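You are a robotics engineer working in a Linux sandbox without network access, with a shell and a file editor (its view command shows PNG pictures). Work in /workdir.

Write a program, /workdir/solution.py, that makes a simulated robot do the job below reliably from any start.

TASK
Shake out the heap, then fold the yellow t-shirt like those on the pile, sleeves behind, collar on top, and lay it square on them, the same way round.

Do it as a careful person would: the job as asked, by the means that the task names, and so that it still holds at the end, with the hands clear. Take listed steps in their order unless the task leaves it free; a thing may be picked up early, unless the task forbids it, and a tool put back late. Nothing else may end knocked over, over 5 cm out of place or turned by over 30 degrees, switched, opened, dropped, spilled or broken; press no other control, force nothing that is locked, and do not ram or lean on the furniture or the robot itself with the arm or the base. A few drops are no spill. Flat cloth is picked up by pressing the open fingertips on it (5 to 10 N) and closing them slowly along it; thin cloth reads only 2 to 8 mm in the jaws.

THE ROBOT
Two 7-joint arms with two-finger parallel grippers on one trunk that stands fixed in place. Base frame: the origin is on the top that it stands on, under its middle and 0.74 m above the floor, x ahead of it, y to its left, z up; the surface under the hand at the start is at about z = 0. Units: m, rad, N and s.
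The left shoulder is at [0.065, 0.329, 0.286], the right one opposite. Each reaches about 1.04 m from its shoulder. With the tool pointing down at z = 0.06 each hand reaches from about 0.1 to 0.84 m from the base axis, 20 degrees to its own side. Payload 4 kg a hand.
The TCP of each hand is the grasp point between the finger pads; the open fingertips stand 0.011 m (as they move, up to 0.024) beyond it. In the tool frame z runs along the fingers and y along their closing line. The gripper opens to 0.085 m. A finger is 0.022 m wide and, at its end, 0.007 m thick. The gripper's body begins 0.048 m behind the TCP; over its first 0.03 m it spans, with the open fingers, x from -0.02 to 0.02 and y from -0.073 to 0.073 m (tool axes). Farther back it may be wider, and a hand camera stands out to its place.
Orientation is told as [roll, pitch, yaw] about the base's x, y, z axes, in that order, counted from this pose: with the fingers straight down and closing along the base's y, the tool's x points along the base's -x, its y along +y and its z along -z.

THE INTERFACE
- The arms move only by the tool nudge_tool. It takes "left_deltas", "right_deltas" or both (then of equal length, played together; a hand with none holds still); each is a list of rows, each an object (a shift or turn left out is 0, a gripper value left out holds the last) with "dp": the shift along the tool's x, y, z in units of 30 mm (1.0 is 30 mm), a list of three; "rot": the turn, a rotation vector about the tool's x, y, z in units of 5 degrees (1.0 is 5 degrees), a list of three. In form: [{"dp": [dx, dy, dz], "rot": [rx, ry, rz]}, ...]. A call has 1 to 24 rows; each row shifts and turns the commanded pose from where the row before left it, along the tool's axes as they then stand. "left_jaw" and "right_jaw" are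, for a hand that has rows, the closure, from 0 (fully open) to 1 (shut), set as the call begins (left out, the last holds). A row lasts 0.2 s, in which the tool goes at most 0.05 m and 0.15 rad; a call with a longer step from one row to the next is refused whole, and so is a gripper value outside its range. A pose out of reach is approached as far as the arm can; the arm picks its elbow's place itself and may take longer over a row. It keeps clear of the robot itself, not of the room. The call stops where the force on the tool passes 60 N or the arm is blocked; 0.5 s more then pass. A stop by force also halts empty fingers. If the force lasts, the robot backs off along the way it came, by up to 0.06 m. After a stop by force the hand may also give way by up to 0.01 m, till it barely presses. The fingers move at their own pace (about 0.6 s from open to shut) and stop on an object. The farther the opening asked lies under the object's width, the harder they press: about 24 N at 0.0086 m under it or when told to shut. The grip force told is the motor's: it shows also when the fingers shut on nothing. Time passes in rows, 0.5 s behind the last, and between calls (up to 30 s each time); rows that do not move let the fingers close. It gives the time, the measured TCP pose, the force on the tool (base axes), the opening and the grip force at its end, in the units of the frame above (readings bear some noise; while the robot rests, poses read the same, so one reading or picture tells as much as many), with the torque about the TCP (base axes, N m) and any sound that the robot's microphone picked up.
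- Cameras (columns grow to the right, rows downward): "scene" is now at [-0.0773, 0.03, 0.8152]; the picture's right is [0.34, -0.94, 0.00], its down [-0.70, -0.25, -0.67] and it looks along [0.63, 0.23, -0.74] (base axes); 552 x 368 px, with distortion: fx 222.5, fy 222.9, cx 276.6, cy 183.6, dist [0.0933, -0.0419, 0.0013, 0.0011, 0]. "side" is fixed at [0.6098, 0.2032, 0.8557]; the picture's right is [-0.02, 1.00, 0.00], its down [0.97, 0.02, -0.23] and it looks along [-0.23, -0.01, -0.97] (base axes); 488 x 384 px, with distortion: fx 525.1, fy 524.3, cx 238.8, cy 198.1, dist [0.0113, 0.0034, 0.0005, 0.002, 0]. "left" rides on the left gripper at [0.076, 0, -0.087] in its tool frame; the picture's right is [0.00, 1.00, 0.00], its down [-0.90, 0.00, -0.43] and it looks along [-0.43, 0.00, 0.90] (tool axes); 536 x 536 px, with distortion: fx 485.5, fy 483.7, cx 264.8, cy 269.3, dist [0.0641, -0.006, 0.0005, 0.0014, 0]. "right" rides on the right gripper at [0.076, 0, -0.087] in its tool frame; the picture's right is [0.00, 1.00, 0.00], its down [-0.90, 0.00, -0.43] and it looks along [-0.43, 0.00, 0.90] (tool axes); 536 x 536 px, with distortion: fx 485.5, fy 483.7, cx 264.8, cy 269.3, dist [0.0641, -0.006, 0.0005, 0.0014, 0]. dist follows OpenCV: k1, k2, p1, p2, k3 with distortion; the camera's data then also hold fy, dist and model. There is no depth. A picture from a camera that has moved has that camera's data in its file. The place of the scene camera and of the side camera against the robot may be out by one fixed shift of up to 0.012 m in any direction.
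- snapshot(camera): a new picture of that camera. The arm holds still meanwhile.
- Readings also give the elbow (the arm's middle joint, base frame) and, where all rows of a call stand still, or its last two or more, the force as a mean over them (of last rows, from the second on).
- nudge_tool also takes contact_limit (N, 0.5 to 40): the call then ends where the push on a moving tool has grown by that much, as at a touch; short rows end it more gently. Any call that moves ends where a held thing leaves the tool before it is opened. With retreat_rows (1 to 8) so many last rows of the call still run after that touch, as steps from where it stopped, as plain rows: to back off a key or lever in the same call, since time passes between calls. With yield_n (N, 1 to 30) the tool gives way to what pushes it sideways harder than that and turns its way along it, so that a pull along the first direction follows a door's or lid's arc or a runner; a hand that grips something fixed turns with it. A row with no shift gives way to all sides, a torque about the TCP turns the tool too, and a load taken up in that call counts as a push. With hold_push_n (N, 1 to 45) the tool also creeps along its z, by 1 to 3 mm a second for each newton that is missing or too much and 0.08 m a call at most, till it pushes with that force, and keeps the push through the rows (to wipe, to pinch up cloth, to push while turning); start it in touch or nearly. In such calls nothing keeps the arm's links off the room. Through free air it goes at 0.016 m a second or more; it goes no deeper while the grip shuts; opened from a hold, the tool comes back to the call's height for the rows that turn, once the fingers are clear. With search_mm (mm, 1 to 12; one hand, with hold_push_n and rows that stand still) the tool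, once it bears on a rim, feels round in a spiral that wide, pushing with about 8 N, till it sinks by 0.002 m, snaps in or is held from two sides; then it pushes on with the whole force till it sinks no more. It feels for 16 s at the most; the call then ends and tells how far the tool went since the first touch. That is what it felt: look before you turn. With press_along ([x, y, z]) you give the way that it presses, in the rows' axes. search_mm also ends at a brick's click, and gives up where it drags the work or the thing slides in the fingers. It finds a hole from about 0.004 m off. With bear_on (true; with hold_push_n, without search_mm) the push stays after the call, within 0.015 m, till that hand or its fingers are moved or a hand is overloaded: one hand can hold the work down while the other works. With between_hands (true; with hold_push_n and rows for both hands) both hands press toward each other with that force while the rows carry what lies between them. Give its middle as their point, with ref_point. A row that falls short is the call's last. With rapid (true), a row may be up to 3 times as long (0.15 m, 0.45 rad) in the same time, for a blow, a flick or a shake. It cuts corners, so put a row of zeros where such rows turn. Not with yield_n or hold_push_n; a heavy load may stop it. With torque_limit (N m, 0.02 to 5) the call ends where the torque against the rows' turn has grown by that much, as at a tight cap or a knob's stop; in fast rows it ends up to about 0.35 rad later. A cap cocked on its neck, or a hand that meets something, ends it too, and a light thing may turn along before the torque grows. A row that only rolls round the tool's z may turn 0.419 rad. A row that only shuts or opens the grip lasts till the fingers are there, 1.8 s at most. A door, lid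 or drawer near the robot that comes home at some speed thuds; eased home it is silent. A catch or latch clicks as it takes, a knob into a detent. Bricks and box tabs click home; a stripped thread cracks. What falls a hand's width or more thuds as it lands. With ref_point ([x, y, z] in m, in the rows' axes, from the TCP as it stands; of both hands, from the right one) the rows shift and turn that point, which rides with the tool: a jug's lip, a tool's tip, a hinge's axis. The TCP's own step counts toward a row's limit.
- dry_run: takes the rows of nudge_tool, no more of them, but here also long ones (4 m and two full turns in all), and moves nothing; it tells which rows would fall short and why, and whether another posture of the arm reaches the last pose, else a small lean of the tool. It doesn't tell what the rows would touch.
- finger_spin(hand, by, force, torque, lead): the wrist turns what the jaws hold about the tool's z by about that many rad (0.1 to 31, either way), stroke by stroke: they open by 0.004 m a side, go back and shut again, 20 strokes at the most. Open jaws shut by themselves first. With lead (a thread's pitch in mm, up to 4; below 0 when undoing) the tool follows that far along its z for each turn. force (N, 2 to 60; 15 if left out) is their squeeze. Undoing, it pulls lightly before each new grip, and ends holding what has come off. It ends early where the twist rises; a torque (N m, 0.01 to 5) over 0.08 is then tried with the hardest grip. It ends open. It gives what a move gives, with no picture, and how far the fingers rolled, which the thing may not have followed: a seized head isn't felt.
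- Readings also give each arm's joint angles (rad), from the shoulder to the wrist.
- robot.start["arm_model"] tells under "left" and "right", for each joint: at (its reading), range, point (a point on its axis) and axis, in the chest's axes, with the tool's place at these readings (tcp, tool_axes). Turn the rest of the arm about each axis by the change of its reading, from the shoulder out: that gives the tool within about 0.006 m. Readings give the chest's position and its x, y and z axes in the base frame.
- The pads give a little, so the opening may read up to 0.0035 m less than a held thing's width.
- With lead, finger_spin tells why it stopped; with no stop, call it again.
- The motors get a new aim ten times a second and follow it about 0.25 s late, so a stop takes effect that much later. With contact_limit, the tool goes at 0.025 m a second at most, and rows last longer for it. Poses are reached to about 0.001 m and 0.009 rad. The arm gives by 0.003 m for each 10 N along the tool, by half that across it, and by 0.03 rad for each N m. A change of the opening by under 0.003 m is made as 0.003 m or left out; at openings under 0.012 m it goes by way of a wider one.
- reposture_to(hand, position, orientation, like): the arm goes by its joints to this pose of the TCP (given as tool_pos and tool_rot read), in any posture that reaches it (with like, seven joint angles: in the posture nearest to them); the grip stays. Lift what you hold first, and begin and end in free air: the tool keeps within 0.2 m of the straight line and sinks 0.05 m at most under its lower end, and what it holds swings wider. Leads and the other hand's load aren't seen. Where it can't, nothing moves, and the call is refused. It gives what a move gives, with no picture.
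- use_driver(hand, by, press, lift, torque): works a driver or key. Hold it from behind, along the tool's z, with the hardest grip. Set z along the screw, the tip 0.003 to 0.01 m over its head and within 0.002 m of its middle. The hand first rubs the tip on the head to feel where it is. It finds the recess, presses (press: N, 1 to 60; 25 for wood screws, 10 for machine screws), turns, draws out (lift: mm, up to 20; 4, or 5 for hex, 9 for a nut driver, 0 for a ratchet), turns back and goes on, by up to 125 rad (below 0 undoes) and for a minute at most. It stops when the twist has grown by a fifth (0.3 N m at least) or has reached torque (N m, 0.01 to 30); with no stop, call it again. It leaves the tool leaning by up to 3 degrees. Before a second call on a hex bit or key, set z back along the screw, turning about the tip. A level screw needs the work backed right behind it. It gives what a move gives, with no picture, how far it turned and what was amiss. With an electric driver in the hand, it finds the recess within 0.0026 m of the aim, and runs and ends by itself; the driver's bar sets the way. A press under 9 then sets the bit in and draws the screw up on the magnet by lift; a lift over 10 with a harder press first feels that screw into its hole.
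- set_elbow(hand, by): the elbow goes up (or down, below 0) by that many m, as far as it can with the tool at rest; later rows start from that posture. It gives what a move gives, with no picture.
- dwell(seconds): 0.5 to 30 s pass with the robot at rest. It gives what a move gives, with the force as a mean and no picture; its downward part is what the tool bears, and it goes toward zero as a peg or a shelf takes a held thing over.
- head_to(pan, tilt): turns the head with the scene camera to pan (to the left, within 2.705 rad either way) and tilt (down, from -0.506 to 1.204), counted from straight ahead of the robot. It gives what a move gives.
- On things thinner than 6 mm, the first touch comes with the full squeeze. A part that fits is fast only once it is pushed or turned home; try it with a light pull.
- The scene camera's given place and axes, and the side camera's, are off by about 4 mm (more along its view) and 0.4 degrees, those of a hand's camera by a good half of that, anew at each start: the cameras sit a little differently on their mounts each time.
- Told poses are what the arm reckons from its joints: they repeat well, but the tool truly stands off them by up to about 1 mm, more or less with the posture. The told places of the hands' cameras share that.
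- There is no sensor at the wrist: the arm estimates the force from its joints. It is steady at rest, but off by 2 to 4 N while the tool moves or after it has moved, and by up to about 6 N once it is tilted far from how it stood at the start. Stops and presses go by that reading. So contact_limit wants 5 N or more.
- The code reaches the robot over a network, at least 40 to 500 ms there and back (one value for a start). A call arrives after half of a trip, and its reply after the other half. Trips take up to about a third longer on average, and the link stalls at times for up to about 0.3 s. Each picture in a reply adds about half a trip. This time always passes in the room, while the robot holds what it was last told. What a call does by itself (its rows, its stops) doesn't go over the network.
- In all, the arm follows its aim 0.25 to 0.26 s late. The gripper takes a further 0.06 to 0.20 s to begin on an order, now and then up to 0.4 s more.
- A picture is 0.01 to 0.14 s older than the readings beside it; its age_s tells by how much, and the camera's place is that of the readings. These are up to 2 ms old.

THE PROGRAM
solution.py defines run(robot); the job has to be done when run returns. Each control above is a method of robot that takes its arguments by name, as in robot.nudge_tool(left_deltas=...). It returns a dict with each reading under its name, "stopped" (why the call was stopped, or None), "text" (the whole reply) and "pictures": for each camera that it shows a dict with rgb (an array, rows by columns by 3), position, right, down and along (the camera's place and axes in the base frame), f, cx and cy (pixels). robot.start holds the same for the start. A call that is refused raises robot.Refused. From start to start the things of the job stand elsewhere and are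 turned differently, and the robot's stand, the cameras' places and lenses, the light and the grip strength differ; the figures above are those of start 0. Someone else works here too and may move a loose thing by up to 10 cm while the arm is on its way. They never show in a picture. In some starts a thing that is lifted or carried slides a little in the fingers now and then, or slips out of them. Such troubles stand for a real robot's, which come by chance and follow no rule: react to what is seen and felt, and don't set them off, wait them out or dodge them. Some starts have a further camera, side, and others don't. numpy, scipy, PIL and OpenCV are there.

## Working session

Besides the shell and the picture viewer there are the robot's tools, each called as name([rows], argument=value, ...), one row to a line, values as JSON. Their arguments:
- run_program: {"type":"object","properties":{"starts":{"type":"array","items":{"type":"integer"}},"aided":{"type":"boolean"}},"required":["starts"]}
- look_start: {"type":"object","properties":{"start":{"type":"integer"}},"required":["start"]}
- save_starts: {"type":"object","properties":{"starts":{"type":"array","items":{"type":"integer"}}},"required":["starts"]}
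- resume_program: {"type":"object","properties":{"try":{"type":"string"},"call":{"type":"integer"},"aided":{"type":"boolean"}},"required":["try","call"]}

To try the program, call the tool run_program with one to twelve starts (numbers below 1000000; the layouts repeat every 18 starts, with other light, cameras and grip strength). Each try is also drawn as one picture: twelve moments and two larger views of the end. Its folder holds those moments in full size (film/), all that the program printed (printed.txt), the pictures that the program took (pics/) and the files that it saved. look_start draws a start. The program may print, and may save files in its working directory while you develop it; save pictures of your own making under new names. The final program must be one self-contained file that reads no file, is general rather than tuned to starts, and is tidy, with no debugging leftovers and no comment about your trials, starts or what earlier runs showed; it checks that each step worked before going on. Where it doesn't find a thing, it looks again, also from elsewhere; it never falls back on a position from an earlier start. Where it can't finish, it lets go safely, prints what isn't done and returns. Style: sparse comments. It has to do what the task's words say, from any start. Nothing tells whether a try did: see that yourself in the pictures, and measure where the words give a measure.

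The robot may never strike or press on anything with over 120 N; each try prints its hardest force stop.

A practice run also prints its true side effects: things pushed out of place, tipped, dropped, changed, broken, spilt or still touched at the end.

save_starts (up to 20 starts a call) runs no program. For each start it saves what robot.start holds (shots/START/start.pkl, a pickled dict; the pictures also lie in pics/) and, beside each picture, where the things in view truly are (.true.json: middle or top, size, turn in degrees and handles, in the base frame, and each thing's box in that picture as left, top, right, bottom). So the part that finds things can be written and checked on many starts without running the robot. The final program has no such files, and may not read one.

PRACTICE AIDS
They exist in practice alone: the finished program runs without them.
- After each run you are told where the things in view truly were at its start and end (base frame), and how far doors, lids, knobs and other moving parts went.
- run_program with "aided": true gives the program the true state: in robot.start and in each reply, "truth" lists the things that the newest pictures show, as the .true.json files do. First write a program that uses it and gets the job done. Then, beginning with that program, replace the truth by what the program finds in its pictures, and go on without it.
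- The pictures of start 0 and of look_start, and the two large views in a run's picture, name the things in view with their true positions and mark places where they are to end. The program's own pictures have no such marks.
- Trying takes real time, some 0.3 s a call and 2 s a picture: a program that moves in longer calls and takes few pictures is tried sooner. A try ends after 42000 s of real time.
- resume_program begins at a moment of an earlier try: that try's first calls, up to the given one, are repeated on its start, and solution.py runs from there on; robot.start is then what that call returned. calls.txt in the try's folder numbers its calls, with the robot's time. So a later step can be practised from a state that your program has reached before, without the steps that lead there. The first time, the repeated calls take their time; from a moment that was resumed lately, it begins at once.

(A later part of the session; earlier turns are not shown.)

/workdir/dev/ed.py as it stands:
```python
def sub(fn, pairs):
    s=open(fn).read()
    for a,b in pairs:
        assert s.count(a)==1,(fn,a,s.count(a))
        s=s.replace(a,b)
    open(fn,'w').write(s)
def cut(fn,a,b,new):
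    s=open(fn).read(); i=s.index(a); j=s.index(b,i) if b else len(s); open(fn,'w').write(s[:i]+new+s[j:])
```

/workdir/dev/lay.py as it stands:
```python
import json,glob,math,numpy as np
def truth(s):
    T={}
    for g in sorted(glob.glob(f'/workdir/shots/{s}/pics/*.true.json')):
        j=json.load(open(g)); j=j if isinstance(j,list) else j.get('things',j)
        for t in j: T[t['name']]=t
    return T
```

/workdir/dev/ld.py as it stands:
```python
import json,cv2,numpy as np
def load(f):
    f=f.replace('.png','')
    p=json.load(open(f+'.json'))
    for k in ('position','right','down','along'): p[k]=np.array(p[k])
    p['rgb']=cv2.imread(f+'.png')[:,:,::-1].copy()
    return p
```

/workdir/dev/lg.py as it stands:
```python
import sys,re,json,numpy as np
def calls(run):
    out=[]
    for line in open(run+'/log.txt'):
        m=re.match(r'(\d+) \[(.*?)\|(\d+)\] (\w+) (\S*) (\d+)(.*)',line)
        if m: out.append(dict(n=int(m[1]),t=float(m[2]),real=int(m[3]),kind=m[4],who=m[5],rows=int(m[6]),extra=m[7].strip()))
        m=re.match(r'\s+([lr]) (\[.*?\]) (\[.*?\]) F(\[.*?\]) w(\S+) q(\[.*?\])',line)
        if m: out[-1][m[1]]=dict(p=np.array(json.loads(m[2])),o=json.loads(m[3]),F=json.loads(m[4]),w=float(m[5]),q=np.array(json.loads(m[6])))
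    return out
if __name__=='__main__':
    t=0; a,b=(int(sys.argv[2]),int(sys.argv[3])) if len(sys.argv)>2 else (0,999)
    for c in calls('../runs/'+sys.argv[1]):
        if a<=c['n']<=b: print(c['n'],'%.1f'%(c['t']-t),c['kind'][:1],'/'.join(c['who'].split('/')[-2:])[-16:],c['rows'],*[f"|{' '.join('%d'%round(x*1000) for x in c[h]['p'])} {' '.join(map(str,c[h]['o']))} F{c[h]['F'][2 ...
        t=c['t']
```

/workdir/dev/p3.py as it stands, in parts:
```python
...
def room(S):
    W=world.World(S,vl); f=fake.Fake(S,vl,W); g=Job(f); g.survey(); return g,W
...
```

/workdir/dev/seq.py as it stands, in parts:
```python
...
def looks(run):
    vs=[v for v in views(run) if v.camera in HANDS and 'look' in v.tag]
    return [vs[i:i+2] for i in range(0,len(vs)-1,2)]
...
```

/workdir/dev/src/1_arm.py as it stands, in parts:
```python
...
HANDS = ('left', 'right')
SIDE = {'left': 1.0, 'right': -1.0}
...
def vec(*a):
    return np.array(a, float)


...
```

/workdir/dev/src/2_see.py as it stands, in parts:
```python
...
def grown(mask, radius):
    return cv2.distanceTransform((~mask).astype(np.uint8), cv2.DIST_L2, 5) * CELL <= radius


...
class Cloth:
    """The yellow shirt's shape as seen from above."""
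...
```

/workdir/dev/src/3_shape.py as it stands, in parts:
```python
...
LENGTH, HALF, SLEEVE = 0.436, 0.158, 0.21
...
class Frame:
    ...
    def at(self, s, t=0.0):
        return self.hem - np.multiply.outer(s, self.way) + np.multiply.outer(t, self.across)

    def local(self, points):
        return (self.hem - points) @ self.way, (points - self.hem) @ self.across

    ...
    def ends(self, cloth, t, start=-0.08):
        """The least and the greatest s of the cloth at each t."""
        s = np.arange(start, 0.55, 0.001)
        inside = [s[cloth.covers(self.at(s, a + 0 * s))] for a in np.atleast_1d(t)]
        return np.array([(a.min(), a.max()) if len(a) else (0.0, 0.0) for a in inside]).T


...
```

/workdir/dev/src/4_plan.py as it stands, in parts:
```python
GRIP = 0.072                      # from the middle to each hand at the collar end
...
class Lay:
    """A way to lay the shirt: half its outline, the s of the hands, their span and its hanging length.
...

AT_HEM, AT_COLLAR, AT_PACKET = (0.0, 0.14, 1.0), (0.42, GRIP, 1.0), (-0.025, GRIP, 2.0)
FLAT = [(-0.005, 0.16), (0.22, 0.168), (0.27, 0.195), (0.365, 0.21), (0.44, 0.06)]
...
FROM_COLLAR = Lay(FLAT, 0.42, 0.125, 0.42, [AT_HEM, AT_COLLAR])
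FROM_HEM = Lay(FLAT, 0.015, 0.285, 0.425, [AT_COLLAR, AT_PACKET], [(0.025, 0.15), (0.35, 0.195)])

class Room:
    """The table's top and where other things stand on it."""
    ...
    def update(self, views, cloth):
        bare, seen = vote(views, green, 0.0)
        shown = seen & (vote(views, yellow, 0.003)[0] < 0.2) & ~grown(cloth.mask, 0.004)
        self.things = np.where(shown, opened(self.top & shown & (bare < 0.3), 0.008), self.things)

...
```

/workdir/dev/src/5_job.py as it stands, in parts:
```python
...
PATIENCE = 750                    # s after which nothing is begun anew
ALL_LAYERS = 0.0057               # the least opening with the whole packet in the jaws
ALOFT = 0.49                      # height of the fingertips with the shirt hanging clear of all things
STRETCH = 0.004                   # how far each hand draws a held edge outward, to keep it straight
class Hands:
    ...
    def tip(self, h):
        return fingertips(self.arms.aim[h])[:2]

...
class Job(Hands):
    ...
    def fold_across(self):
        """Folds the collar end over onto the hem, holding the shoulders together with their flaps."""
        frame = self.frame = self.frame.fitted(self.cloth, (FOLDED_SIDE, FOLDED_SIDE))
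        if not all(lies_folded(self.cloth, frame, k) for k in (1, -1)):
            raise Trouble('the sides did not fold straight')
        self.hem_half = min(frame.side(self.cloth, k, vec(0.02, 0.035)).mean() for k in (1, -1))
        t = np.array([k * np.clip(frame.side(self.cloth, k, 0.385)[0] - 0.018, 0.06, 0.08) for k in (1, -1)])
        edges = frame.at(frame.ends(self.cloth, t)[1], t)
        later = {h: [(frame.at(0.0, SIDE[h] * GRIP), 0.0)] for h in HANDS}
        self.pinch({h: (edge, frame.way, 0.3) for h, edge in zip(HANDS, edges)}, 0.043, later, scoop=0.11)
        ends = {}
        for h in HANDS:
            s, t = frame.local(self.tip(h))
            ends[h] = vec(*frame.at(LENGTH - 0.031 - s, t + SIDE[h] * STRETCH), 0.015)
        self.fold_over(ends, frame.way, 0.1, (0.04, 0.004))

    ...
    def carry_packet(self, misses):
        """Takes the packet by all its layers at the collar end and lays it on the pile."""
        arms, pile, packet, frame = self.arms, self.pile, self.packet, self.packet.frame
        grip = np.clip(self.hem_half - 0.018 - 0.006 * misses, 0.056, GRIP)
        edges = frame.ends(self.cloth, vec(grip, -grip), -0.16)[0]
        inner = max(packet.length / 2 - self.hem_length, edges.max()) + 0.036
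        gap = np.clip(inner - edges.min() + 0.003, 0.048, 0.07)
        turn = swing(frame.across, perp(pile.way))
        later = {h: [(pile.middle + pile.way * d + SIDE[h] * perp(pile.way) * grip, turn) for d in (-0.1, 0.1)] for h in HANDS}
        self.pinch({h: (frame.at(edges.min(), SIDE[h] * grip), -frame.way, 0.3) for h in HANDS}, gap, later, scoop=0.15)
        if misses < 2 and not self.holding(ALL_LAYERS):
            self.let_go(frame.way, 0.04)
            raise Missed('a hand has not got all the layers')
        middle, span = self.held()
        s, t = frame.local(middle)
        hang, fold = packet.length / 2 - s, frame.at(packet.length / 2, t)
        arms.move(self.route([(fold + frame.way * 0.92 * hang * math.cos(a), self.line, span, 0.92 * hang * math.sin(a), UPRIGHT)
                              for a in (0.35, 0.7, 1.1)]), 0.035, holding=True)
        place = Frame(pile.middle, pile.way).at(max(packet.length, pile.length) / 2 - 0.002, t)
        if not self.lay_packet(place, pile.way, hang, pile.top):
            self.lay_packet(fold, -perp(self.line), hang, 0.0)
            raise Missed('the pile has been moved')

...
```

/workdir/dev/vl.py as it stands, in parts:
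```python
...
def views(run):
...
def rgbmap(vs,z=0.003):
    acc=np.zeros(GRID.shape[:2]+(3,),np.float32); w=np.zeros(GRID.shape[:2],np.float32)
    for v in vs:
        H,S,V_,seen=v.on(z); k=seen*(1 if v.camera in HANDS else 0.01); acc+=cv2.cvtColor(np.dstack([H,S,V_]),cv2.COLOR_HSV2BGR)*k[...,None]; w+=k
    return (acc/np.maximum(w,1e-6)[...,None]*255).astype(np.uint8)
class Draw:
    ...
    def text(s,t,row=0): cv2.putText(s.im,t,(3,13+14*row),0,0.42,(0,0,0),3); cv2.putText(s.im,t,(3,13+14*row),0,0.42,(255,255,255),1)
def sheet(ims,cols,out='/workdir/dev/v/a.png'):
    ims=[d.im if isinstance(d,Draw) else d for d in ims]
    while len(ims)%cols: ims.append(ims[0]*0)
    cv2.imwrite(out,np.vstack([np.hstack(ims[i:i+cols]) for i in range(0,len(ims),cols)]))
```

```bash
cd /workdir/dev; python3 rot.py 011 012 013 2>&1 | tail -40; grep -n "carry_packet" -A2 ../runs/014_start320/log.txt | cut -c1-150 | head -60
```

```text
236 final  +4.6 lat -17 | turn  -42 packet-strip  +0.6 grips-packet  -4.3 laid  -3.7 span 133 w 8.0>7.2 7.2>6.4
238 final  +0.5 lat +24 | turn   53 packet-strip  -1.7 grips-packet  +8.0 laid  +8.1 span 129 w 8.0>7.7 8.3>6.5
241 final  -6.0 lat +18 | turn   37 packet-strip  -2.3 grips-packet  +8.1 laid  +8.0 span 110 w 8.4>7.6 6.8>5.2
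242 final  +4.5 lat  +4 | turn   92 packet-strip  +1.4 grips-packet  +3.0 laid  +2.3 span 129 w 9.1>7.6 8.7>7.6
244 final  +0.6 lat  -5 | turn   50 packet-strip  -8.6 grips-packet  -2.1 laid  -1.6 span 109 w 7.2>4.9 7.2>6.4
247 final  -0.3 lat  -1 | turn   52 packet-strip  +2.0 grips-packet  +0.1 laid  -0.0 span 132 w 8.4>7.3 10.1>8.4
249 final  -2.3 lat  +8 | turn   49 packet-strip  -0.9 grips-packet  +2.1 laid  +1.9 span 126 w 8.0>7.1 7.6>6.4
250 final  -0.9 lat  +3 | turn   56 packet-strip  -3.2 grips-packet  +2.3 laid  +0.9 span 131 w 8.8>8.0 8.8>8.0
251 final  -0.3 lat  +1 | turn    1 packet-strip  +0.3 grips-packet  +1.1 laid  +1.6 span 128 w 9.2>7.9 8.4>7.6
252 final  +1.4 lat  +4 | turn   49 packet-strip  +1.7 grips-packet  -0.6 laid  +0.2 span 125 w 7.6>6.4 8.4>8.0
253 final  -4.9 lat  -1 | turn   50 packet-strip  -2.0 grips-packet  -1.5 laid  +0.5 span 122 w 9.0>7.7 8.0>6.7
254 final  -2.6 lat  +9 | turn  -45 packet-strip  +1.2 grips-packet  +0.1 laid  -1.2 span 125 w 9.2>7.5 8.2>7.5
255 final  +0.9 lat  +0 | turn   21 packet-strip  +2.8 grips-packet  -1.0 laid  -1.0 span 121 w 7.6>6.9 8.9>7.6
258 final  +0.5 lat  -1 | turn   43 packet-strip  -5.1 grips-packet  -1.7 laid  -0.8 span 117 w 8.0>6.8 8.7>7.6
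259 final  +3.7 lat  -3 | turn   34 packet-strip  -2.5 grips-packet  -0.7 laid  +0.6 span 131 w 7.2>6.0 8.4>8.0
260 final  +4.8 lat  -4 | turn   94 packet-strip  +0.5 grips-packet  -1.8 laid  +0.0 span 125 w 7.1>6.7 7.1>5.3
261 final  +0.0 lat  -3 | turn   20 packet-strip  -0.8 grips-packet  -0.6 laid  -0.1 span 128 w 7.7>6.0 8.4>7.2
262 final  -1.7 lat  -1 | turn   41 packet-strip  -0.9 grips-packet  -0.3 laid  -1.7 span 119 w 8.0>7.6 7.1>6.3
263 final  -4.6 lat  -0 | turn   22 packet-strip  -2.0 grips-packet  -0.7 laid  -1.2 span 114 w 7.2>6.7 7.9>7.6
266 final  +2.0 lat  -2 | turn   27 packet-strip  -1.7 grips-packet  -1.7 laid  +0.2 span 124 w 7.1>6.9 8.5>7.1
270 final  +1.8 lat  -3 | turn   44 packet-strip  +1.2 grips-packet  -0.2 laid  -1.1 span 136 w 9.1>7.7 9.1>8.4
273 final  +4.9 lat  -4 | turn   33 packet-strip  -0.9 grips-packet  -0.6 laid  +0.8 span 114 w 8.0>7.2 8.4>8.0
274 final  +7.7 lat -10 | turn   56 packet-strip  -0.3 grips-packet  -1.7 laid  +0.3 span 105 w 3.9>3.6 8.3>7.5
278 final  -0.3 lat -13 | turn   47 packet-strip  +1.8 grips-packet  +0.9 laid  -0.4 span 105 w 7.1>5.3 8.7>7.1
282 final  +8.3 lat  -7 | turn   12 packet-strip  -0.9 grips-packet  -2.1 laid  +1.8 span 132 w 7.6>6.8 8.4>8.4
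283 final  +2.6 lat  +0 | turn   62 packet-strip  -0.3 grips-packet  -0.8 laid  +0.4 span 115 w 8.4>7.1 8.4>7.1
284 final  -0.2 lat  +2 | turn   19 packet-strip  +3.1 grips-packet  -1.8 laid  -0.4 span 126 w 8.1>7.2 10.4>8.8
286 final  +2.0 lat +16 | turn    9 packet-strip  -1.8 grips-packet  -0.8 laid  -0.4 span 111 w 6.5>4.7 8.1>6.5
287 final  +7.4 lat -13 | turn   -9 packet-strip  +4.9 grips-packet  -1.6 laid  +0.5 span 123 w 7.1>5.4 8.2>7.1
288 final  +2.3 lat  +2 | turn   48 packet-strip  +0.2 grips-packet  -1.0 laid  -0.8 span 135 w 8.8>7.6 9.6>8.4
300 final  +0.0 lat  -1 | turn   12 packet-strip  -0.2 grips-packet  -0.7 laid  +0.2 span 128 w 6.7>6.1 8.0>7.0
302 final  -3.4 lat  -3 | turn   25 packet-strip  +2.5 grips-packet  -1.2 laid  -0.2 span 124 w 6.5>6.5 9.1>8.7
248:99 [211.1|4654] nudge stack/stack/attempt/attempt/logged/carry_packet/pinch/pinch/travel 8
249-      l [0.6365, 0.2553, 0.1121] [72, -10, -2] F[0.7, -0.3, 1.0] w0.07 q[-0.09, 0.99, -0.47, 1.0, 0.32, 1.38, 1.58]
250-      r [0.5892, 0.1166, 0.1102] [-282, -7, 7] F[-1.2, 0.0, -0.9] w0.0704 q[0.74, 1.2, 0.56, 0.51, -0.68, 1.57, -2.26]
--
253:102 [213.3|4679] nudge stack/stack/attempt/attempt/logged/carry_packet/pinch/pinch 4
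254-      l [0.6368, 0.2567, 0.0334] [72, -10, -2] F[-0.8, 0.2, 0.4] w0.07 q[-0.09, 1.09, -0.44, 1.07, 0.34, 1.22, 1.57]
255-      r [0.5895, 0.1174, 0.0323] [-282, -7, 7] F[-1.2, -0.2, 0.9] w0.0704 q[0.76, 1.27, 0.54, 0.6, -0.69, 1.42, -2.21]
256:103 [214.9|4734] nudge stack/stack/attempt/attempt/logged/carry_packet/pinch/pinch 5
257-      l [0.6013, 0.2663, 0.0213] [72, -9, -2] F[1.7, -0.9, 0.6] w0.07 q[-0.13, 1.03, -0.44, 1.26, 0.35, 1.1, 1.55]
258-      r [0.5548, 0.1256, 0.0243] [-282, -7, 7] F[0.2, 0.5, -0.3] w0.0704 q[0.84, 1.2, 0.53, 0.8, -0.69, 1.31, -2.18]
259:104 [221.2|5144] nudge stack/stack/attempt/attempt/logged/carry_packet/pinch/pinch 4
260-      l [0.6026, 0.2664, 0.0293] [72, -9, -2] F[-1.0, 1.2, 13.4] w0.0088 q[-0.13, 1.02, -0.44, 1.24, 0.35, 1.12, 1.55]
261-      r [0.5554, 0.1271, 0.0303] [-282, -8, 7] F[-1.0, 1.4, 8.1] w0.0076 q[0.83, 1.2, 0.52, 0.79, -0.69, 1.32, -2.18]
262:105 [223.4|5275] nudge stack/stack/attempt/attempt/logged/carry_packet 6
263-      l [0.5095, 0.2965, 0.1609] [72, -7, -7] F[0.5, 0.4, 0.1] w0.0056 q[-0.36, 0.64, -0.58, 1.58, 0.23, 1.12, 1.63]
264-      r [0.4611, 0.1571, 0.1593] [-282, 0, 0] F[0.0, -0.1, -1.3] w0.0072 q[1.13, 0.94, 0.65, 0.95, -0.52, 1.4, -2.39]
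265:106 [227.9|5506] nudge stack/stack/attempt/attempt/logged/carry_packet/lay_packet 19
266-      l [0.133, 0.0484, 0.2873] [92, -20, -6] F[1.2, 0.6, 0.0] w0.0052 q[0.08, 0.12, -0.92, 1.93, -0.28, 1.25, 0.63]
267-      r [0.1376, -0.0977, 0.2894] [-263, -20, 0] F[0.1, 1.1, -1.6] w0.0072 q[1.55, 0.01, 0.67, 1.98, -0.28, 1.39, -2.23]
--
271:110 [232.0|5714] nudge stack/stack/attempt/attempt/logged/carry_packet/lay_packet 12
272-      l [0.295, 0.0544, 0.1001] [92, -34, -1] F[0.0, 0.2, 0.8] w0.0052 q[0.19, 0.87, -0.66, 1.67, 0.08, 1.18, 0.72]
273-      r [0.2985, -0.1001, 0.1032] [-262, -35, 6] F[-2.4, 2.3, 0.5] w0.0072 q[0.87, 0.78, 0.65, 1.82, -0.68, 1.39, -1.29]
274:111 [234.2|5774] nudge stack/stack/attempt/attempt/logged/carry_packet/lay_packet/let_go 7
275-      l [0.3222, 0.0546, 0.186] [92, -34, -1] F[1.8, 1.5, 0.7] w0.04 q[0.16, 0.76, -0.69, 1.51, 0.04, 1.43, 0.72]
276-      r [0.3267, -0.0999, 0.1907] [-263, -34, 6] F[-0.8, 0.6, -1.8] w0.04 q[0.87, 0.67, 0.71, 1.65, -0.59, 1.61, -1.4]
```

```bash
cd /workdir/dev; cp -r src old/src014b; python3 - <<'E'
from ed import *
sub('src/4_plan.py',[("(-0.025, GRIP, 2.0)","(-0.018, GRIP, 2.0)"),("Lay(FLAT, 0.015, 0.285","Lay(FLAT, 0.021, 0.285")])
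sub('src/5_job.py',[("""        ends = {}
        for h in HANDS:
            s, t = frame.local(self.tip(h))
            ends[h] = vec(*frame.at(LENGTH - 0.031 - s, t + SIDE[h] * STRETCH), 0.015)
""","""        ends = {h: vec(*frame.at(0.032, frame.local(self.tip(h))[1] + SIDE[h] * STRETCH), 0.015) for h in HANDS}
"""),
("""        edges = frame.ends(self.cloth, vec(grip, -grip), -0.16)[0]
        inner = max(packet.length / 2 - self.hem_length, edges.max()) + 0.036
        gap = np.clip(inner - edges.min() + 0.003, 0.048, 0.07)
""","""        edges = frame.ends(self.cloth, vec(grip, -grip), -0.16)[0]
        inner = max(packet.length / 2 - self.hem_length, edges.max()) + 0.038
        gap = np.clip(inner - edges.min() + 0.003, 0.048, 0.064)
        outer = max(edges.min(), inner - gap + 0.003)
"""),
("frame.at(edges.min(), SIDE[h] * grip)","frame.at(outer, SIDE[h] * grip)"),
("ALL_LAYERS = 0.0057 ","ALL_LAYERS = 0.005  ")])
E
export OMP_NUM_THREADS=1 OPENBLAS_NUM_THREADS=1; python3 p5.py 0 1 2 3 4 5 6 7 8 9 10 11 12 13 14 15 16 17
```

```text
L 0 [0.63 0.2 ]  -20 free 55 over  16 | 0s | l 0.0   0/  0 | l 0.0   0/  0 | l 0.0   0/  0 | l 0.0   0/  0 | 0.2   0/ 10 r-0.7   0/  0 r-0.1 | 0.1   0/  0 r-1.3   0/  0 r-2.7
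L 1 [0.59 0.44]  -10 free 35 over   0 | 4s | l 0.0   0/  0 | l 0.0   0/  0 | l 0.0   0/  0 | r 0.0   0/  0 | 1.4   0/  0 r-0.3  17/-15 r0.3 | 2.5   0/  0 r-1.0 -17/-26 r0.2
L 2 [ 0.66 -0.01]  -60 free 168 over   3 | 4s | l 0.4  11/-10 | l 0.0   0/  0 | l 0.0   0/  0 | l 0.0   0/  0 | 0.1   0/  5 r-0.4   0/ -5 r-0.6 | 0.3   0/  0 r-0.9   0/-10 r-0.0
L 3 [0.54 0.05]  -30 free 44 over  13 | 0s | l 0.0   0/  0 | l 0.0   0/  0 | l 0.0   0/  0 | l 0.0   0/  0 | 1.2 -17/ 21 r-0.5   0/  0 r-0.4 | 0.1   0/  5 r-1.4   0/ -5 r0.4
L 4 [0.6  0.06]  -30 free 48 over   1 | 0s | l 0.0   0/  0 | l 0.0   0/  0 | l 0.0   0/  0 | l 0.0   0/  0 | 0.2   0/ 10 r-0.9   0/  0 r-0.3 | 0.1   0/  5 r-1.3   0/ -5 r0.4
L 5 [0.54 0.07]  -30 free 42 over   0 | 0s | l 0.0   0/  0 | l 0.0   0/  0 | l 0.0   0/  0 | l 0.0   0/  0 | 1.2 -11/ 21 r-0.5  -6/  0 r-0.5 | 0.1   0/  5 r-1.3   0/ -5 r0.4
L 6 [ 0.6  -0.01]  -30 free 43 over  15 | 2s | l 0.0   0/  0 | l 0.0   0/  0 | l 0.0   0/  0 | l 0.0   0/  0 | 0.2  -6/ 10 r-1.0   0/  0 r-0.2 | 0.1   0/  0 r-1.5   0/  0 r-2.6
L 7 [ 0.55 -0.03]  -30 free 57 over  16 | 3s | l 0.0   0/  0 | l 0.0   0/  0 | l 0.0   0/  0 | l 0.0   0/  0 | 1.2 -17/ 21 r-0.8   0/  0 r-0.3 | 0.1   0/  0 r-1.6   0/  0 r-2.6
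L 8 [ 0.43 -0.01]  -60 free 42 over   6 | 4s | l 0.0   0/  0 | l 0.0   0/  0 | l 0.0   0/  0 | r 0.1   0/  0 | 2.6  -6/ 21 r-0.1  -6/ 15 r-0.9 | 0.1   0/  5 r-1.1   0/ -5 r-0.3
L 9 [0.5  0.03]  -40 free 62 over  35 | 1s | l 0.0   0/  0 | l 0.4 -17/-10 | l 0.0   0/  0 | r 0.0   0/  0 | 2.3 -17/ 15 r-0.3  11/ 15 r2.7 | 0.1   0/  5 r-1.3   0/ -5 r0.2
L10 [ 0.65 -0.01]  -20 free 40 over   7 | 0s | l 0.0   0/  0 | l 0.0   0/  0 | l 0.0   0/  0 | l 0.0   0/  0 | 0.1   0/  5 r-1.6   0/ -5 r0.1 | 0.1   0/  0 r-1.6   0/  0 r-2.4
L11 [ 0.65 -0.03]  -20 free 56 over   0 | 2s | l 0.0   0/  0 | r 0.0   0/  0 | l 0.0   0/  0 | l 0.0   0/  0 | 0.1   0/  5 r-1.7   0/ -5 r0.1 | 0.1   0/  0 r-1.7   0/  0 r-2.3
L12 [0.62 0.09]  -30 free 60 over  30 | 0s | l 0.0   0/  0 | l 0.0   0/  0 | l 0.0   0/  0 | l 0.0   0/  0 | 0.1   0/  5 r-0.8   0/ -5 r-0.2 | 0.1   0/  5 r-1.3   0/ -5 r0.4
L13 [0.63 0.09]  -20 free 45 over   4 | 0s | l 0.0   0/  0 | l 0.0   0/  0 | l 0.0   0/  0 | l 0.0   0/  0 | 0.6 -11/ 15 r-0.9   0/  0 r-0.0 | 0.1   0/  0 r-1.5   0/  0 r-2.5
L14 [0.57 0.19]  -20 free 28 over  17 | 4s | l 0.0   0/  0 | l 0.0   0/  0 | l 0.0   0/  0 | r 0.7 -17/ 15 | 3.6   0/ 21 r-0.5   0/ -5 r-0.2 | 0.1   0/  5 r-1.3   0/ -5 r0.5
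L15 [0.63 0.01]  -10 free 47 over   1 | 2s | l 0.1  -6/  5 | r 0.0   0/  0 | l 0.0   0/  0 | l 0.0   0/  0 | 0.4   0/  0 r-2.2   0/-10 r0.3 | 0.1   0/  0 r-1.8   0/  0 r-2.2
L16 [0.45 0.  ]  -60 free 66 over  21 | 3s | l 0.0   0/  0 | l 0.0  -6/  0 | l 0.0   0/  0 | r 0.1   0/  5 | 1.8  17/ 15 r-0.4   0/ 10 r-0.8 | 0.1   0/  5 r-1.0   0/ -5 r-0.3
L17 [ 0.4  -0.09]  -70 free 45 over   0 | 1s | l 0.0   0/  0 | l 0.0   0/  0 | l 0.1   6/ -5 | r 0.1   0/  5 | 1.0  11/ 10 r-0.5   0/  5 r-1.0 | 0.1   0/  5 r-1.0   0/ -5 r-0.4
```

View /workdir/dev/v/a.png

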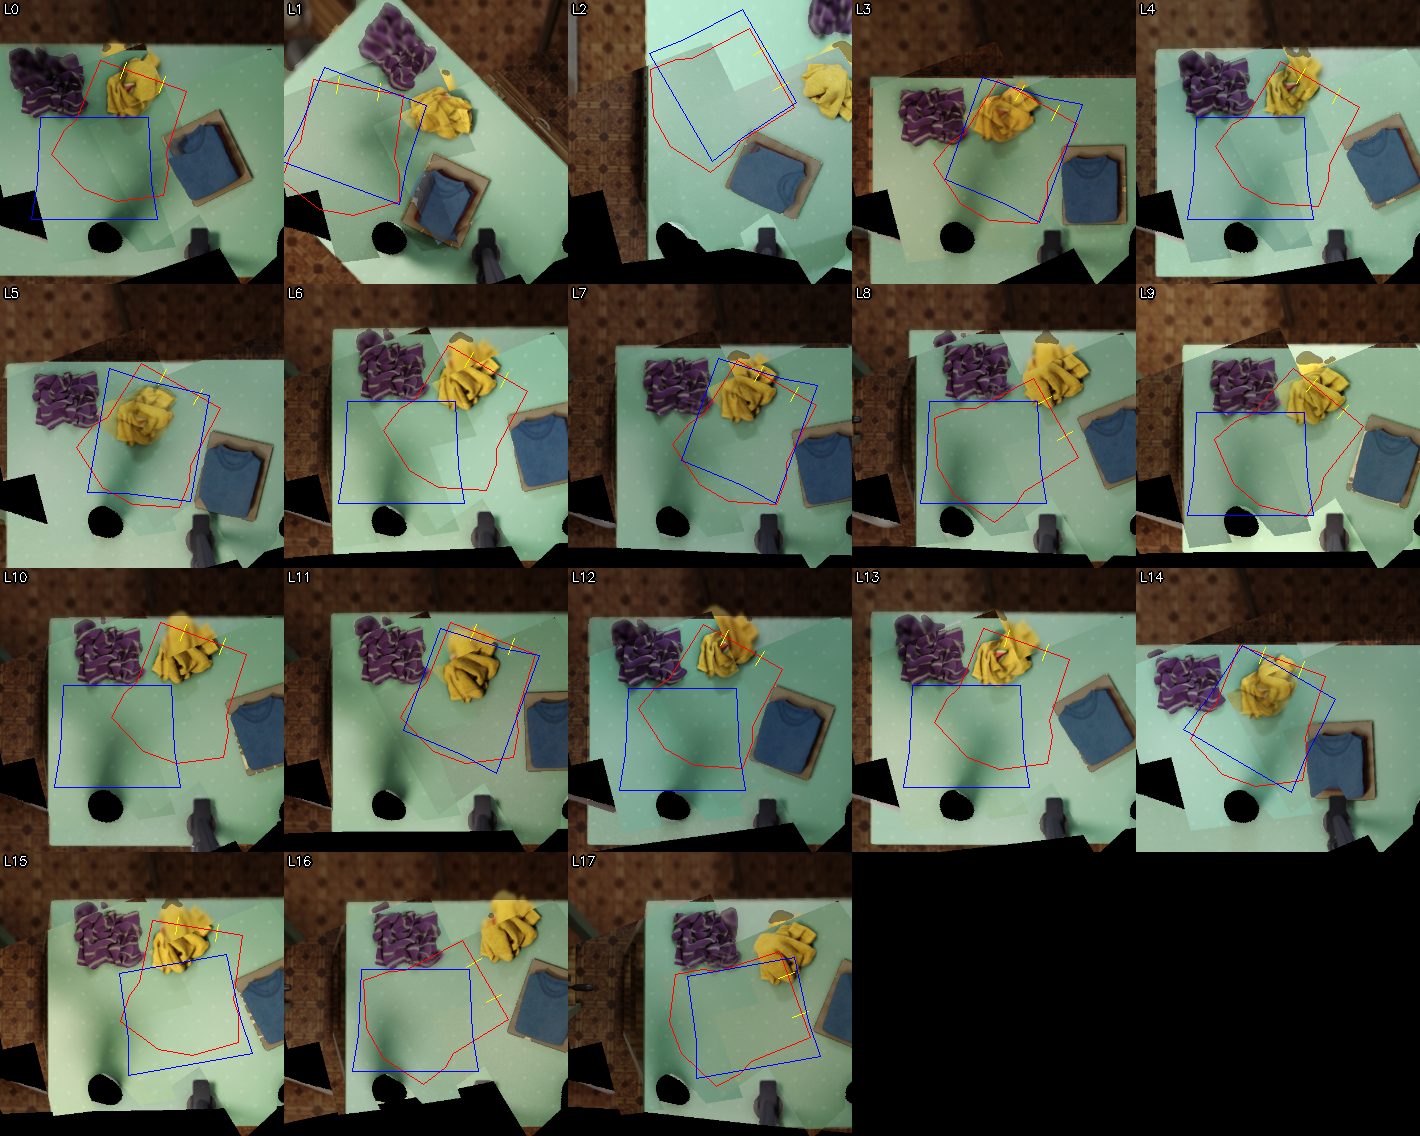

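```bash
cd /workdir/dev; grep -A2 "carry_packet\|^# packet" ../runs/014_start307/log.txt | cut -c1-130 | grep -v "^--" | head -70; cat t6.py
```

```text
# packet [0.5272 0.4567] -6.9 size 0.226 0.191 fill 0.93 motif 38 beyond 
97 [198.7|4341] nudge stack/stack/attempt/attempt/logged/carry_packet/pinch/pinch/travel 5
      l [0.6151, 0.5195, 0.1105] [263, -8, 2] F[-0.3, -2.7, 2.7] w0.0667 q[-0.11, 0.95, 0.43, 1.05, -0.27, 1.33, -0.97]
      r [0.5824, 0.3548, 0.1057] [-114, 9, 30] F[1.1, 0.9, -3.9] w0.0673 q[0.78, 1.3, -0.34, 0.39, 0.09, 0.97, 0.32]
98 [199.9|4346] set_e stack/stack/attempt/attempt/logged/carry_packet/pinch/pinch/raise_elbows 0 left hand out of reach, approache
      l [0.6142, 0.52, 0.1099] [263, -8, 1] F[1.1, -2.1, 2.0] w0.0667 q[-0.19, 0.93, 0.26, 1.05, -0.14, 1.31, -1.05]
      r [0.5837, 0.3546, 0.1092] [-114, 9, 30] F[0.2, 1.6, -1.6] w0.0673 q[0.78, 1.29, -0.34, 0.4, 0.09, 0.97, 0.32]
101 [202.7|4400] nudge stack/stack/attempt/attempt/logged/carry_packet/pinch/pinch 4
      l [0.615, 0.5201, 0.0317] [263, -8, 1] F[1.6, -1.7, 2.4] w0.0667 q[-0.19, 1.03, 0.25, 1.11, -0.16, 1.16, -1.04]
      r [0.5835, 0.3558, 0.0311] [-114, 9, 30] F[1.2, -0.6, 0.1] w0.0673 q[0.77, 1.38, -0.34, 0.46, 0.09, 0.83, 0.34]
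102 [204.4|4466] nudge stack/stack/attempt/attempt/logged/carry_packet/pinch/pinch 5
      l [0.581, 0.5242, 0.0278] [263, -8, 1] F[3.9, 0.1, 2.2] w0.0667 q[-0.2, 0.97, 0.25, 1.27, -0.15, 1.05, -1.01]
      r [0.5595, 0.3766, 0.0234] [-114, 9, 30] F[3.0, 0.7, 4.9] w0.0679 q[0.82, 1.38, -0.31, 0.48, 0.1, 0.78, 0.29]
103 [207.6|4669] nudge stack/stack/attempt/attempt/logged/carry_packet/pinch/pinch 4
      l [0.5809, 0.5248, 0.0313] [263, -9, 1] F[0.1, -1.1, 9.6] w0.0087 q[-0.2, 0.97, 0.25, 1.26, -0.15, 1.07, -1.02]
      r [0.5567, 0.3803, 0.0296] [-114, 9, 31] F[-0.4, 2.3, 9.4] w0.0053 q[0.82, 1.38, -0.32, 0.48, 0.09, 0.8, 0.3]
104 [210.5|4764] nudge stack/stack/attempt/attempt/logged/carry_packet/let_go 7
      l [0.6087, 0.5207, 0.1025] [263, -8, 1] F[0.6, -1.2, 2.9] w0.0409 q[-0.19, 0.93, 0.26, 1.08, -0.14, 1.28, -1.04]
      r [0.5828, 0.3709, 0.0949] [-114, 15, 37] F[0.1, 0.2, -0.7] w0.0403 q[0.76, 1.21, -0.33, 0.74, 0.1, 0.55, 0.31]
# packet [0.5123 0.467 ] -1.5 size 0.225 0.189 fill 0.88 motif 36 beyond 
113 [230.3|4836] nudge stack/stack/attempt/attempt/logged/carry_packet/pinch/pinch/travel 5
      l [0.5893, 0.5326, 0.1092] [269, -8, 0] F[0.5, -2.0, 0.8] w0.0592 q[0.0, 0.97, 0.77, 1.16, -0.55, 1.35, -0.84]
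      r [0.5588, 0.3794, 0.1087] [-109, 6, 31] F[1.5, 0.7, 1.0] w0.0592 q[0.86, 1.35, -0.02, 0.24, -0.28, 1.09, 0.45]
114 [231.9|4840] set_e stack/stack/attempt/attempt/logged/carry_packet/pinch/pinch/raise_elbows 0 left hand out of reach, approach
      l [0.5895, 0.5324, 0.1097] [269, -8, 0] F[0.8, -2.2, 2.0] w0.0592 q[-0.15, 0.9, 0.41, 1.15, -0.27, 1.28, -1.02]
      r [0.559, 0.3791, 0.109] [-109, 6, 31] F[2.0, 1.0, 0.8] w0.0592 q[0.86, 1.35, -0.02, 0.24, -0.28, 1.09, 0.45]
117 [234.1|4876] nudge stack/stack/attempt/attempt/logged/carry_packet/pinch/pinch 4
      l [0.5899, 0.5326, 0.0312] [269, -8, 0] F[2.1, -0.7, 3.3] w0.0592 q[-0.15, 1.01, 0.39, 1.2, -0.3, 1.12, -1.0]
      r [0.5594, 0.3795, 0.031] [-109, 6, 31] F[0.2, 1.2, -1.1] w0.0592 q[0.86, 1.42, -0.04, 0.34, -0.28, 0.93, 0.51]
118 [235.7|4940] nudge stack/stack/attempt/attempt/logged/carry_packet/pinch/pinch 5
      l [0.5599, 0.5332, 0.028] [269, -8, 0] F[1.6, -0.9, 2.7] w0.0592 q[-0.16, 0.96, 0.39, 1.34, -0.3, 1.04, -0.97]
      r [0.5368, 0.3947, 0.025] [-109, 6, 31] F[2.9, 1.3, 4.8] w0.0605 q[0.89, 1.4, -0.04, 0.4, -0.28, 0.87, 0.48]
119 [238.6|5108] nudge stack/stack/attempt/attempt/logged/carry_packet/pinch/pinch 4
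      l [0.5606, 0.5336, 0.0313] [269, -8, 0] F[0.8, -1.3, 5.6] w0.0084 q[-0.15, 0.96, 0.39, 1.33, -0.29, 1.05, -0.97]
      r [0.5361, 0.3975, 0.0309] [-109, 6, 31] F[0.8, 1.0, 8.5] w0.0059 q[0.89, 1.4, -0.04, 0.39, -0.28, 0.88, 0.48]
120 [241.2|5260] nudge stack/stack/attempt/attempt/logged/carry_packet 6
      l [0.47, 0.5347, 0.1461] [269, 0, 0] F[3.0, 0.3, 0.9] w0.0081 q[-0.19, 0.55, 0.41, 1.72, -0.26, 0.93, -0.84]
      r [0.449, 0.3979, 0.1437] [-109, 7, 27] F[1.2, 1.2, -0.6] w0.0056 q[1.03, 1.1, 0.03, 0.65, -0.21, 0.92, 0.31]
121 [245.8|5531] nudge stack/stack/attempt/attempt/logged/carry_packet/lay_packet 19
      l [0.1519, 0.2345, 0.2638] [251, -34, 7] F[1.5, -0.4, 1.1] w0.0081 q[0.48, 0.1, 0.04, 2.1, -0.15, 1.53, -1.64]
      r [0.0832, 0.1187, 0.2618] [-126, 0, 7] F[0.7, 1.5, 0.6] w0.0056 q[1.62, 0.29, 0.15, 1.68, -0.06, 1.06, -0.52]
125 [250.5|5792] nudge stack/stack/attempt/attempt/logged/carry_packet/lay_packet 11
      l [0.2805, 0.1781, 0.095] [251, -31, 7] F[0.5, -1.6, 4.2] w0.0081 q[0.51, 0.64, 0.07, 1.92, -0.17, 1.13, -1.58]
      r [0.2184, 0.0502, 0.0913] [-126, -24, 22] F[1.2, 2.4, 2.4] w0.0053 q[0.58, 0.64, -0.26, 2.03, -0.72, 0.66, 0.76]
126 [252.7|5868] nudge stack/stack/attempt/attempt/logged/carry_packet/lay_packet/let_go 7
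      l [0.3052, 0.1668, 0.1802] [251, -31, 7] F[2.4, -1.8, 0.2] w0.04 q[0.52, 0.53, 0.08, 1.75, -0.15, 1.41, -1.61]
      r [0.244, 0.0381, 0.1761] [-126, -24, 22] F[1.2, 1.7, 0.4] w0.0403 q[0.55, 0.46, -0.2, 1.92, -0.6, 0.93, 0.61]
# packet [0.1934 0.1322] -18.4 size 0.211 0.190 fill 0.88 motif 31 beyond [[-15, 11], [7, -3], [-15, 21], [7, -13]]
# DONE
136 [269.7|6055] nudge travel 7
# cross fold and carry: hand attitude in the frame of the line between the hands
from vl import *
from lg import calls
def Q(x): return np.r_[x['p'],np.radians(x['o'])]
for S in sys.argv[3:]:
    run=f'../runs/{sys.argv[1]}_start{S}'; C=calls(run); b=lay.truth(int(S)%18)['folded blue t-shirt']; P=Frame(np.array(b['centre'][:2]),heading(math.radians(b['yaw']+90)))
    print(S)
    for c in C:
        if sys.argv[2] not in c['who'] or 'l' not in c or 'travel' in c['who'] or c['l']['w']>0.02 and 'let_go' not in c['who']: continue
        q={h:Q(c[h]) for h in 'lr'}; tip={h:fingertips(q[h]) for h in 'lr'}; line=unit((tip['l']-tip['r'])[:2]); way=-perp(line)
        s,t=P.local((tip['l']+tip['r'])[:2]/2)
        print('  %3d %-12s span %3.0f mid %4.0f %4.0f ang %4.0f'%(c['n'],c['who'].split('/')[-1],norm(tip['l']-tip['r'])*1e3,-s*1e3,t*1e3,math.degrees(wrap(bearing(way)-bearing(P.way)))),*['| z%3.0f off%4.0f fwd%4.0f left%4.0f w%4.1f'%(tip[h][2]*1e3,math.degrees((q[h][3]+math.pi/2-bearing(way)+math.pi/2)%math.pi-math.pi/2),math.degrees(q[h][4:]@way),math.degrees(q[h][4:]@line),c[h]['w']*1e3) for h in 'lr'],c['extra'][:60])
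```

```bash
cd /workdir/dev; cat seq.py; sed -n 1,60p vl.py
```

```text
# python3 seq.py RUN starts... : one row of top views per start
from vl import *
def looks(run):
    vs=[v for v in views(run) if v.camera in HANDS and 'look' in v.tag]
    return [vs[i:i+2] for i in range(0,len(vs)-1,2)]
def middle(L,z):
    m=blob(vote(L,yellow,z)[0]>0.5); return GRID[m].mean(0) if m.any() else vec(0.4,0)
if __name__=='__main__':
    rows=[]; first=int(os.environ.get('FIRST',3)); px=int(os.environ.get('PX',200))
    for S in sys.argv[2:]:
        Ls=looks(f'../runs/{sys.argv[1]}_start{S}')[first:]; row=[]
        for i,L in enumerate(Ls):
            c=middle(L,0.005); A=area(vote(L,yellow,0.005)[0]>0.5); half=0.3 if A>0.1 else 0.26 if A>0.065 else 0.18
            d=Draw(rgbmap(L[-1:] if i==len(Ls)-1 else L,0.06 if i==len(Ls)-1 else 0.005),c,half,(px+.5)*CELL/2/half); d.text(f'{S} #{L[0].n}'); row.append(d.im[:px,:px])
        rows.append(row)
    n=max(map(len,rows)); sheet([im for r in rows for im in r+[r[0]*0]*(n-len(r))],n)
# load the views of a run with the readings from its log
import sys,glob,re,json,os
sys.path.insert(0,'/workdir/dev')
exec(''.join(open(f).read() for f in sorted(glob.glob('/workdir/dev/src/[1-7]*.py'))))
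from ld import load
import lay
def views(run):
    pics=sorted(f for f in glob.glob(run+'/pics/*.png') if not os.path.basename(f).startswith('000_')); out=[]; rd={}; k=0; tag=''
    for line in open(run+'/log.txt'):
        m=re.match(r'\s+([lr]) (\[.*?\]) (\[.*?\])',line)
        if m:
            h={'l':'left','r':'right'}[m[1]]; q=np.r_[json.loads(m[2]),np.radians(json.loads(m[3]))]; R=axes(q)
            rd=dict(rd); rd[h+'_tool_pos']=q[:3]; rd[h+'_tool_rot']=Rotation.from_matrix(R@DOWN).as_euler('xyz'); rd[h+'_elbow']=posture(h,q,R)[0]
        m=re.match(r'(\d+) snap (\w+)',line)
        if m and k<len(pics):
            v=View(m[2],load(pics[k]),rd); v.n=int(m[1]); v.file=pics[k]; v.tag=tag; out.append(v); k+=1
        m=re.match(r'\d+ \[.*?\] \w+ (\S*)',line)
        if m: tag=m[1]
    return out
def rgbmap(vs,z=0.003):
    acc=np.zeros(GRID.shape[:2]+(3,),np.float32); w=np.zeros(GRID.shape[:2],np.float32)
    for v in vs:
        H,S,V_,seen=v.on(z); k=seen*(1 if v.camera in HANDS else 0.01); acc+=cv2.cvtColor(np.dstack([H,S,V_]),cv2.COLOR_HSV2BGR)*k[...,None]; w+=k
    return (acc/np.maximum(w,1e-6)[...,None]*255).astype(np.uint8)
class Draw:
    def __init__(s,im,c,half,scale):
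        s.c=np.array(c[:2]); s.half=half; s.k=scale/CELL; n=int(2*half*s.k)
        X,Y=np.meshgrid(s.c[0]+half-np.arange(n)/s.k,s.c[1]+half-np.arange(n)/s.k,indexing='ij')
        s.im=cv2.remap(im,((Y-CORNER[1])/CELL).astype(np.float32),((X-CORNER[0])/CELL).astype(np.float32),cv2.INTER_LINEAR)
    def px(s,p): p=np.array(p)[...,:2]; return np.int32(np.round((s.c+s.half-p)*s.k))[...,::-1].copy()
    def line(s,p,col,closed=True): cv2.polylines(s.im,[s.px(p)],closed,col,1)
    def dot(s,p,col,r=3): cv2.circle(s.im,tuple(int(a) for a in s.px(p)),r,col,-1)
    def text(s,t,row=0): cv2.putText(s.im,t,(3,13+14*row),0,0.42,(0,0,0),3); cv2.putText(s.im,t,(3,13+14*row),0,0.42,(255,255,255),1)
def sheet(ims,cols,out='/workdir/dev/v/a.png'):
    ims=[d.im if isinstance(d,Draw) else d for d in ims]
    while len(ims)%cols: ims.append(ims[0]*0)
    cv2.imwrite(out,np.vstack([np.hstack(ims[i:i+cols]) for i in range(0,len(ims),cols)]))
```

```bash
cd /workdir/dev; cat > th.py <<'E'
# the map of other things as it stands before the packet's pinch
from seq import *
ims=[]
for S in sys.argv[2:]:
    run=f'../runs/{sys.argv[1]}_start{S}'; Ls=looks(run); room=Room(views(run)[:3]); log=open(run+'/log.txt').read()
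    last=int(re.findall(r'^(\d+) \[.*carry_packet/pinch/pinch/travel',log,re.M)[-1])
    for L in Ls:
        if L[0].n>last: break
        if 'see_pile' in L[0].tag: continue
        C=Cloth(L,grown(room.top,0.03),0.015 if 'packet' in L[0].tag else 0.003); room.update(L,C); K=L
    im=rgbmap(K); im[room.things]=im[room.things]//2+np.uint8([0,0,120]); im[~room.top]//=2
    d=Draw(im,C.middle,0.2,1.4); d.text(S); ims.append(d.im)
sheet(ims,4)
E
python3 th.py 014 306 307 308 309 310 312 313 314 315 320 322 323
```

```text
(no output)
```

View /workdir/dev/v/a.png

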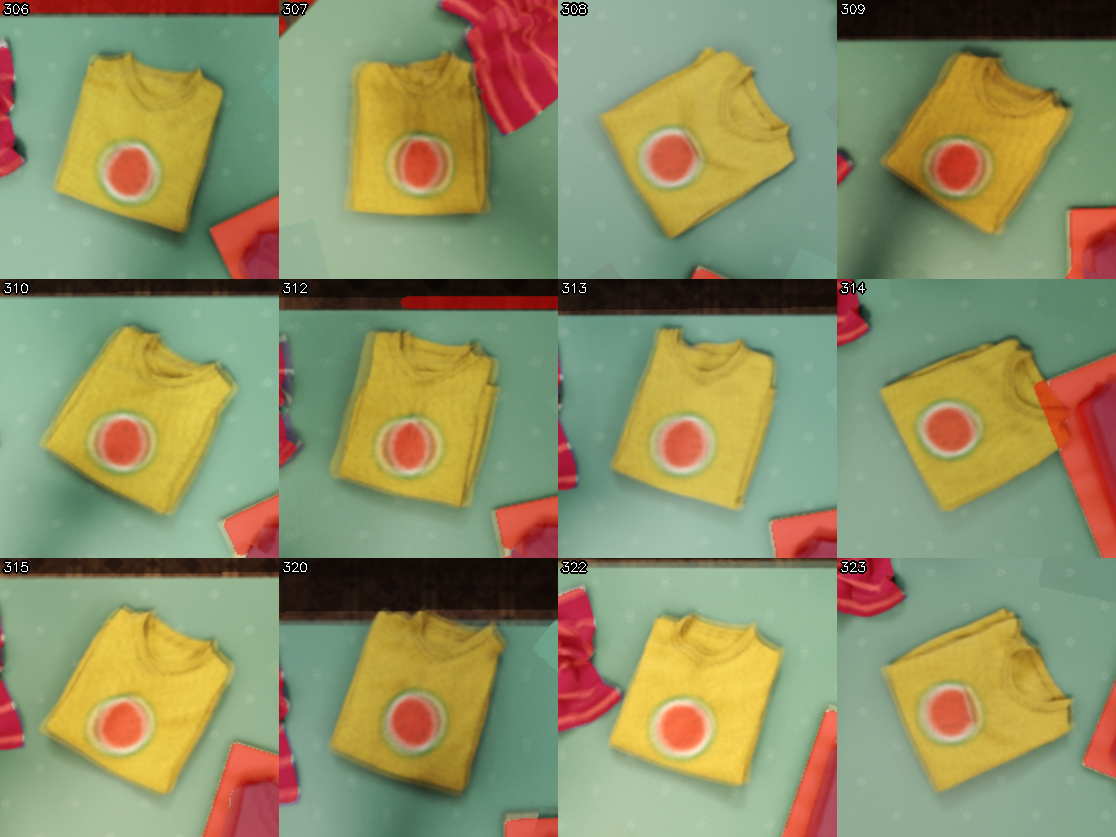

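```bash
cd /workdir/dev; cat hg.py; python3 hg.py 014 320 306 307 309 313 314
```

```text
# hanging packet as seen by the scene camera, rectified onto the vertical plane through the hands
from seq import *
ims=[]
for S in sys.argv[2:]:
    run=f'../runs/{sys.argv[1]}_start{S}'; vs=views(run); log=open(run+'/log.txt').read()
    m=re.search(r'^(\d+) \[.*carry_packet/lay_packet.*\n(.*)\n(.*)\n',log,re.M); n=int(m[1])
    tips=[]
    for l in m[2],m[3]:
        g=re.match(r'\s+([lr]) (\[.*?\]) (\[.*?\])',l); tips.append(fingertips(np.r_[json.loads(g[2]),np.radians(json.loads(g[3]))]))
    v=[v for v in vs if v.n>n and v.camera=='scene'][0]; mid=(tips[0]+tips[1])/2; u=unit((tips[0]-tips[1])*[1,1,0])
    a,b=np.meshgrid(np.linspace(0.14,-0.14,240),np.linspace(0.06,-0.27,283))
    px=project(v.picture,mid+a[...,None]*u+b[...,None]*UP)[0].astype(np.float32)
    im=cv2.remap(np.ascontiguousarray(v.picture['rgb'][...,::-1]),px,None,cv2.INTER_CUBIC)
    for x in (-0.094,0,0.094): cv2.line(im,(int(120-x*857),0),(int(120-x*857),283),(0,0,255),1)
    cv2.putText(im,S,(3,13),0,0.45,(255,255,255),1); ims.append(im)
sheet(ims,6)
```

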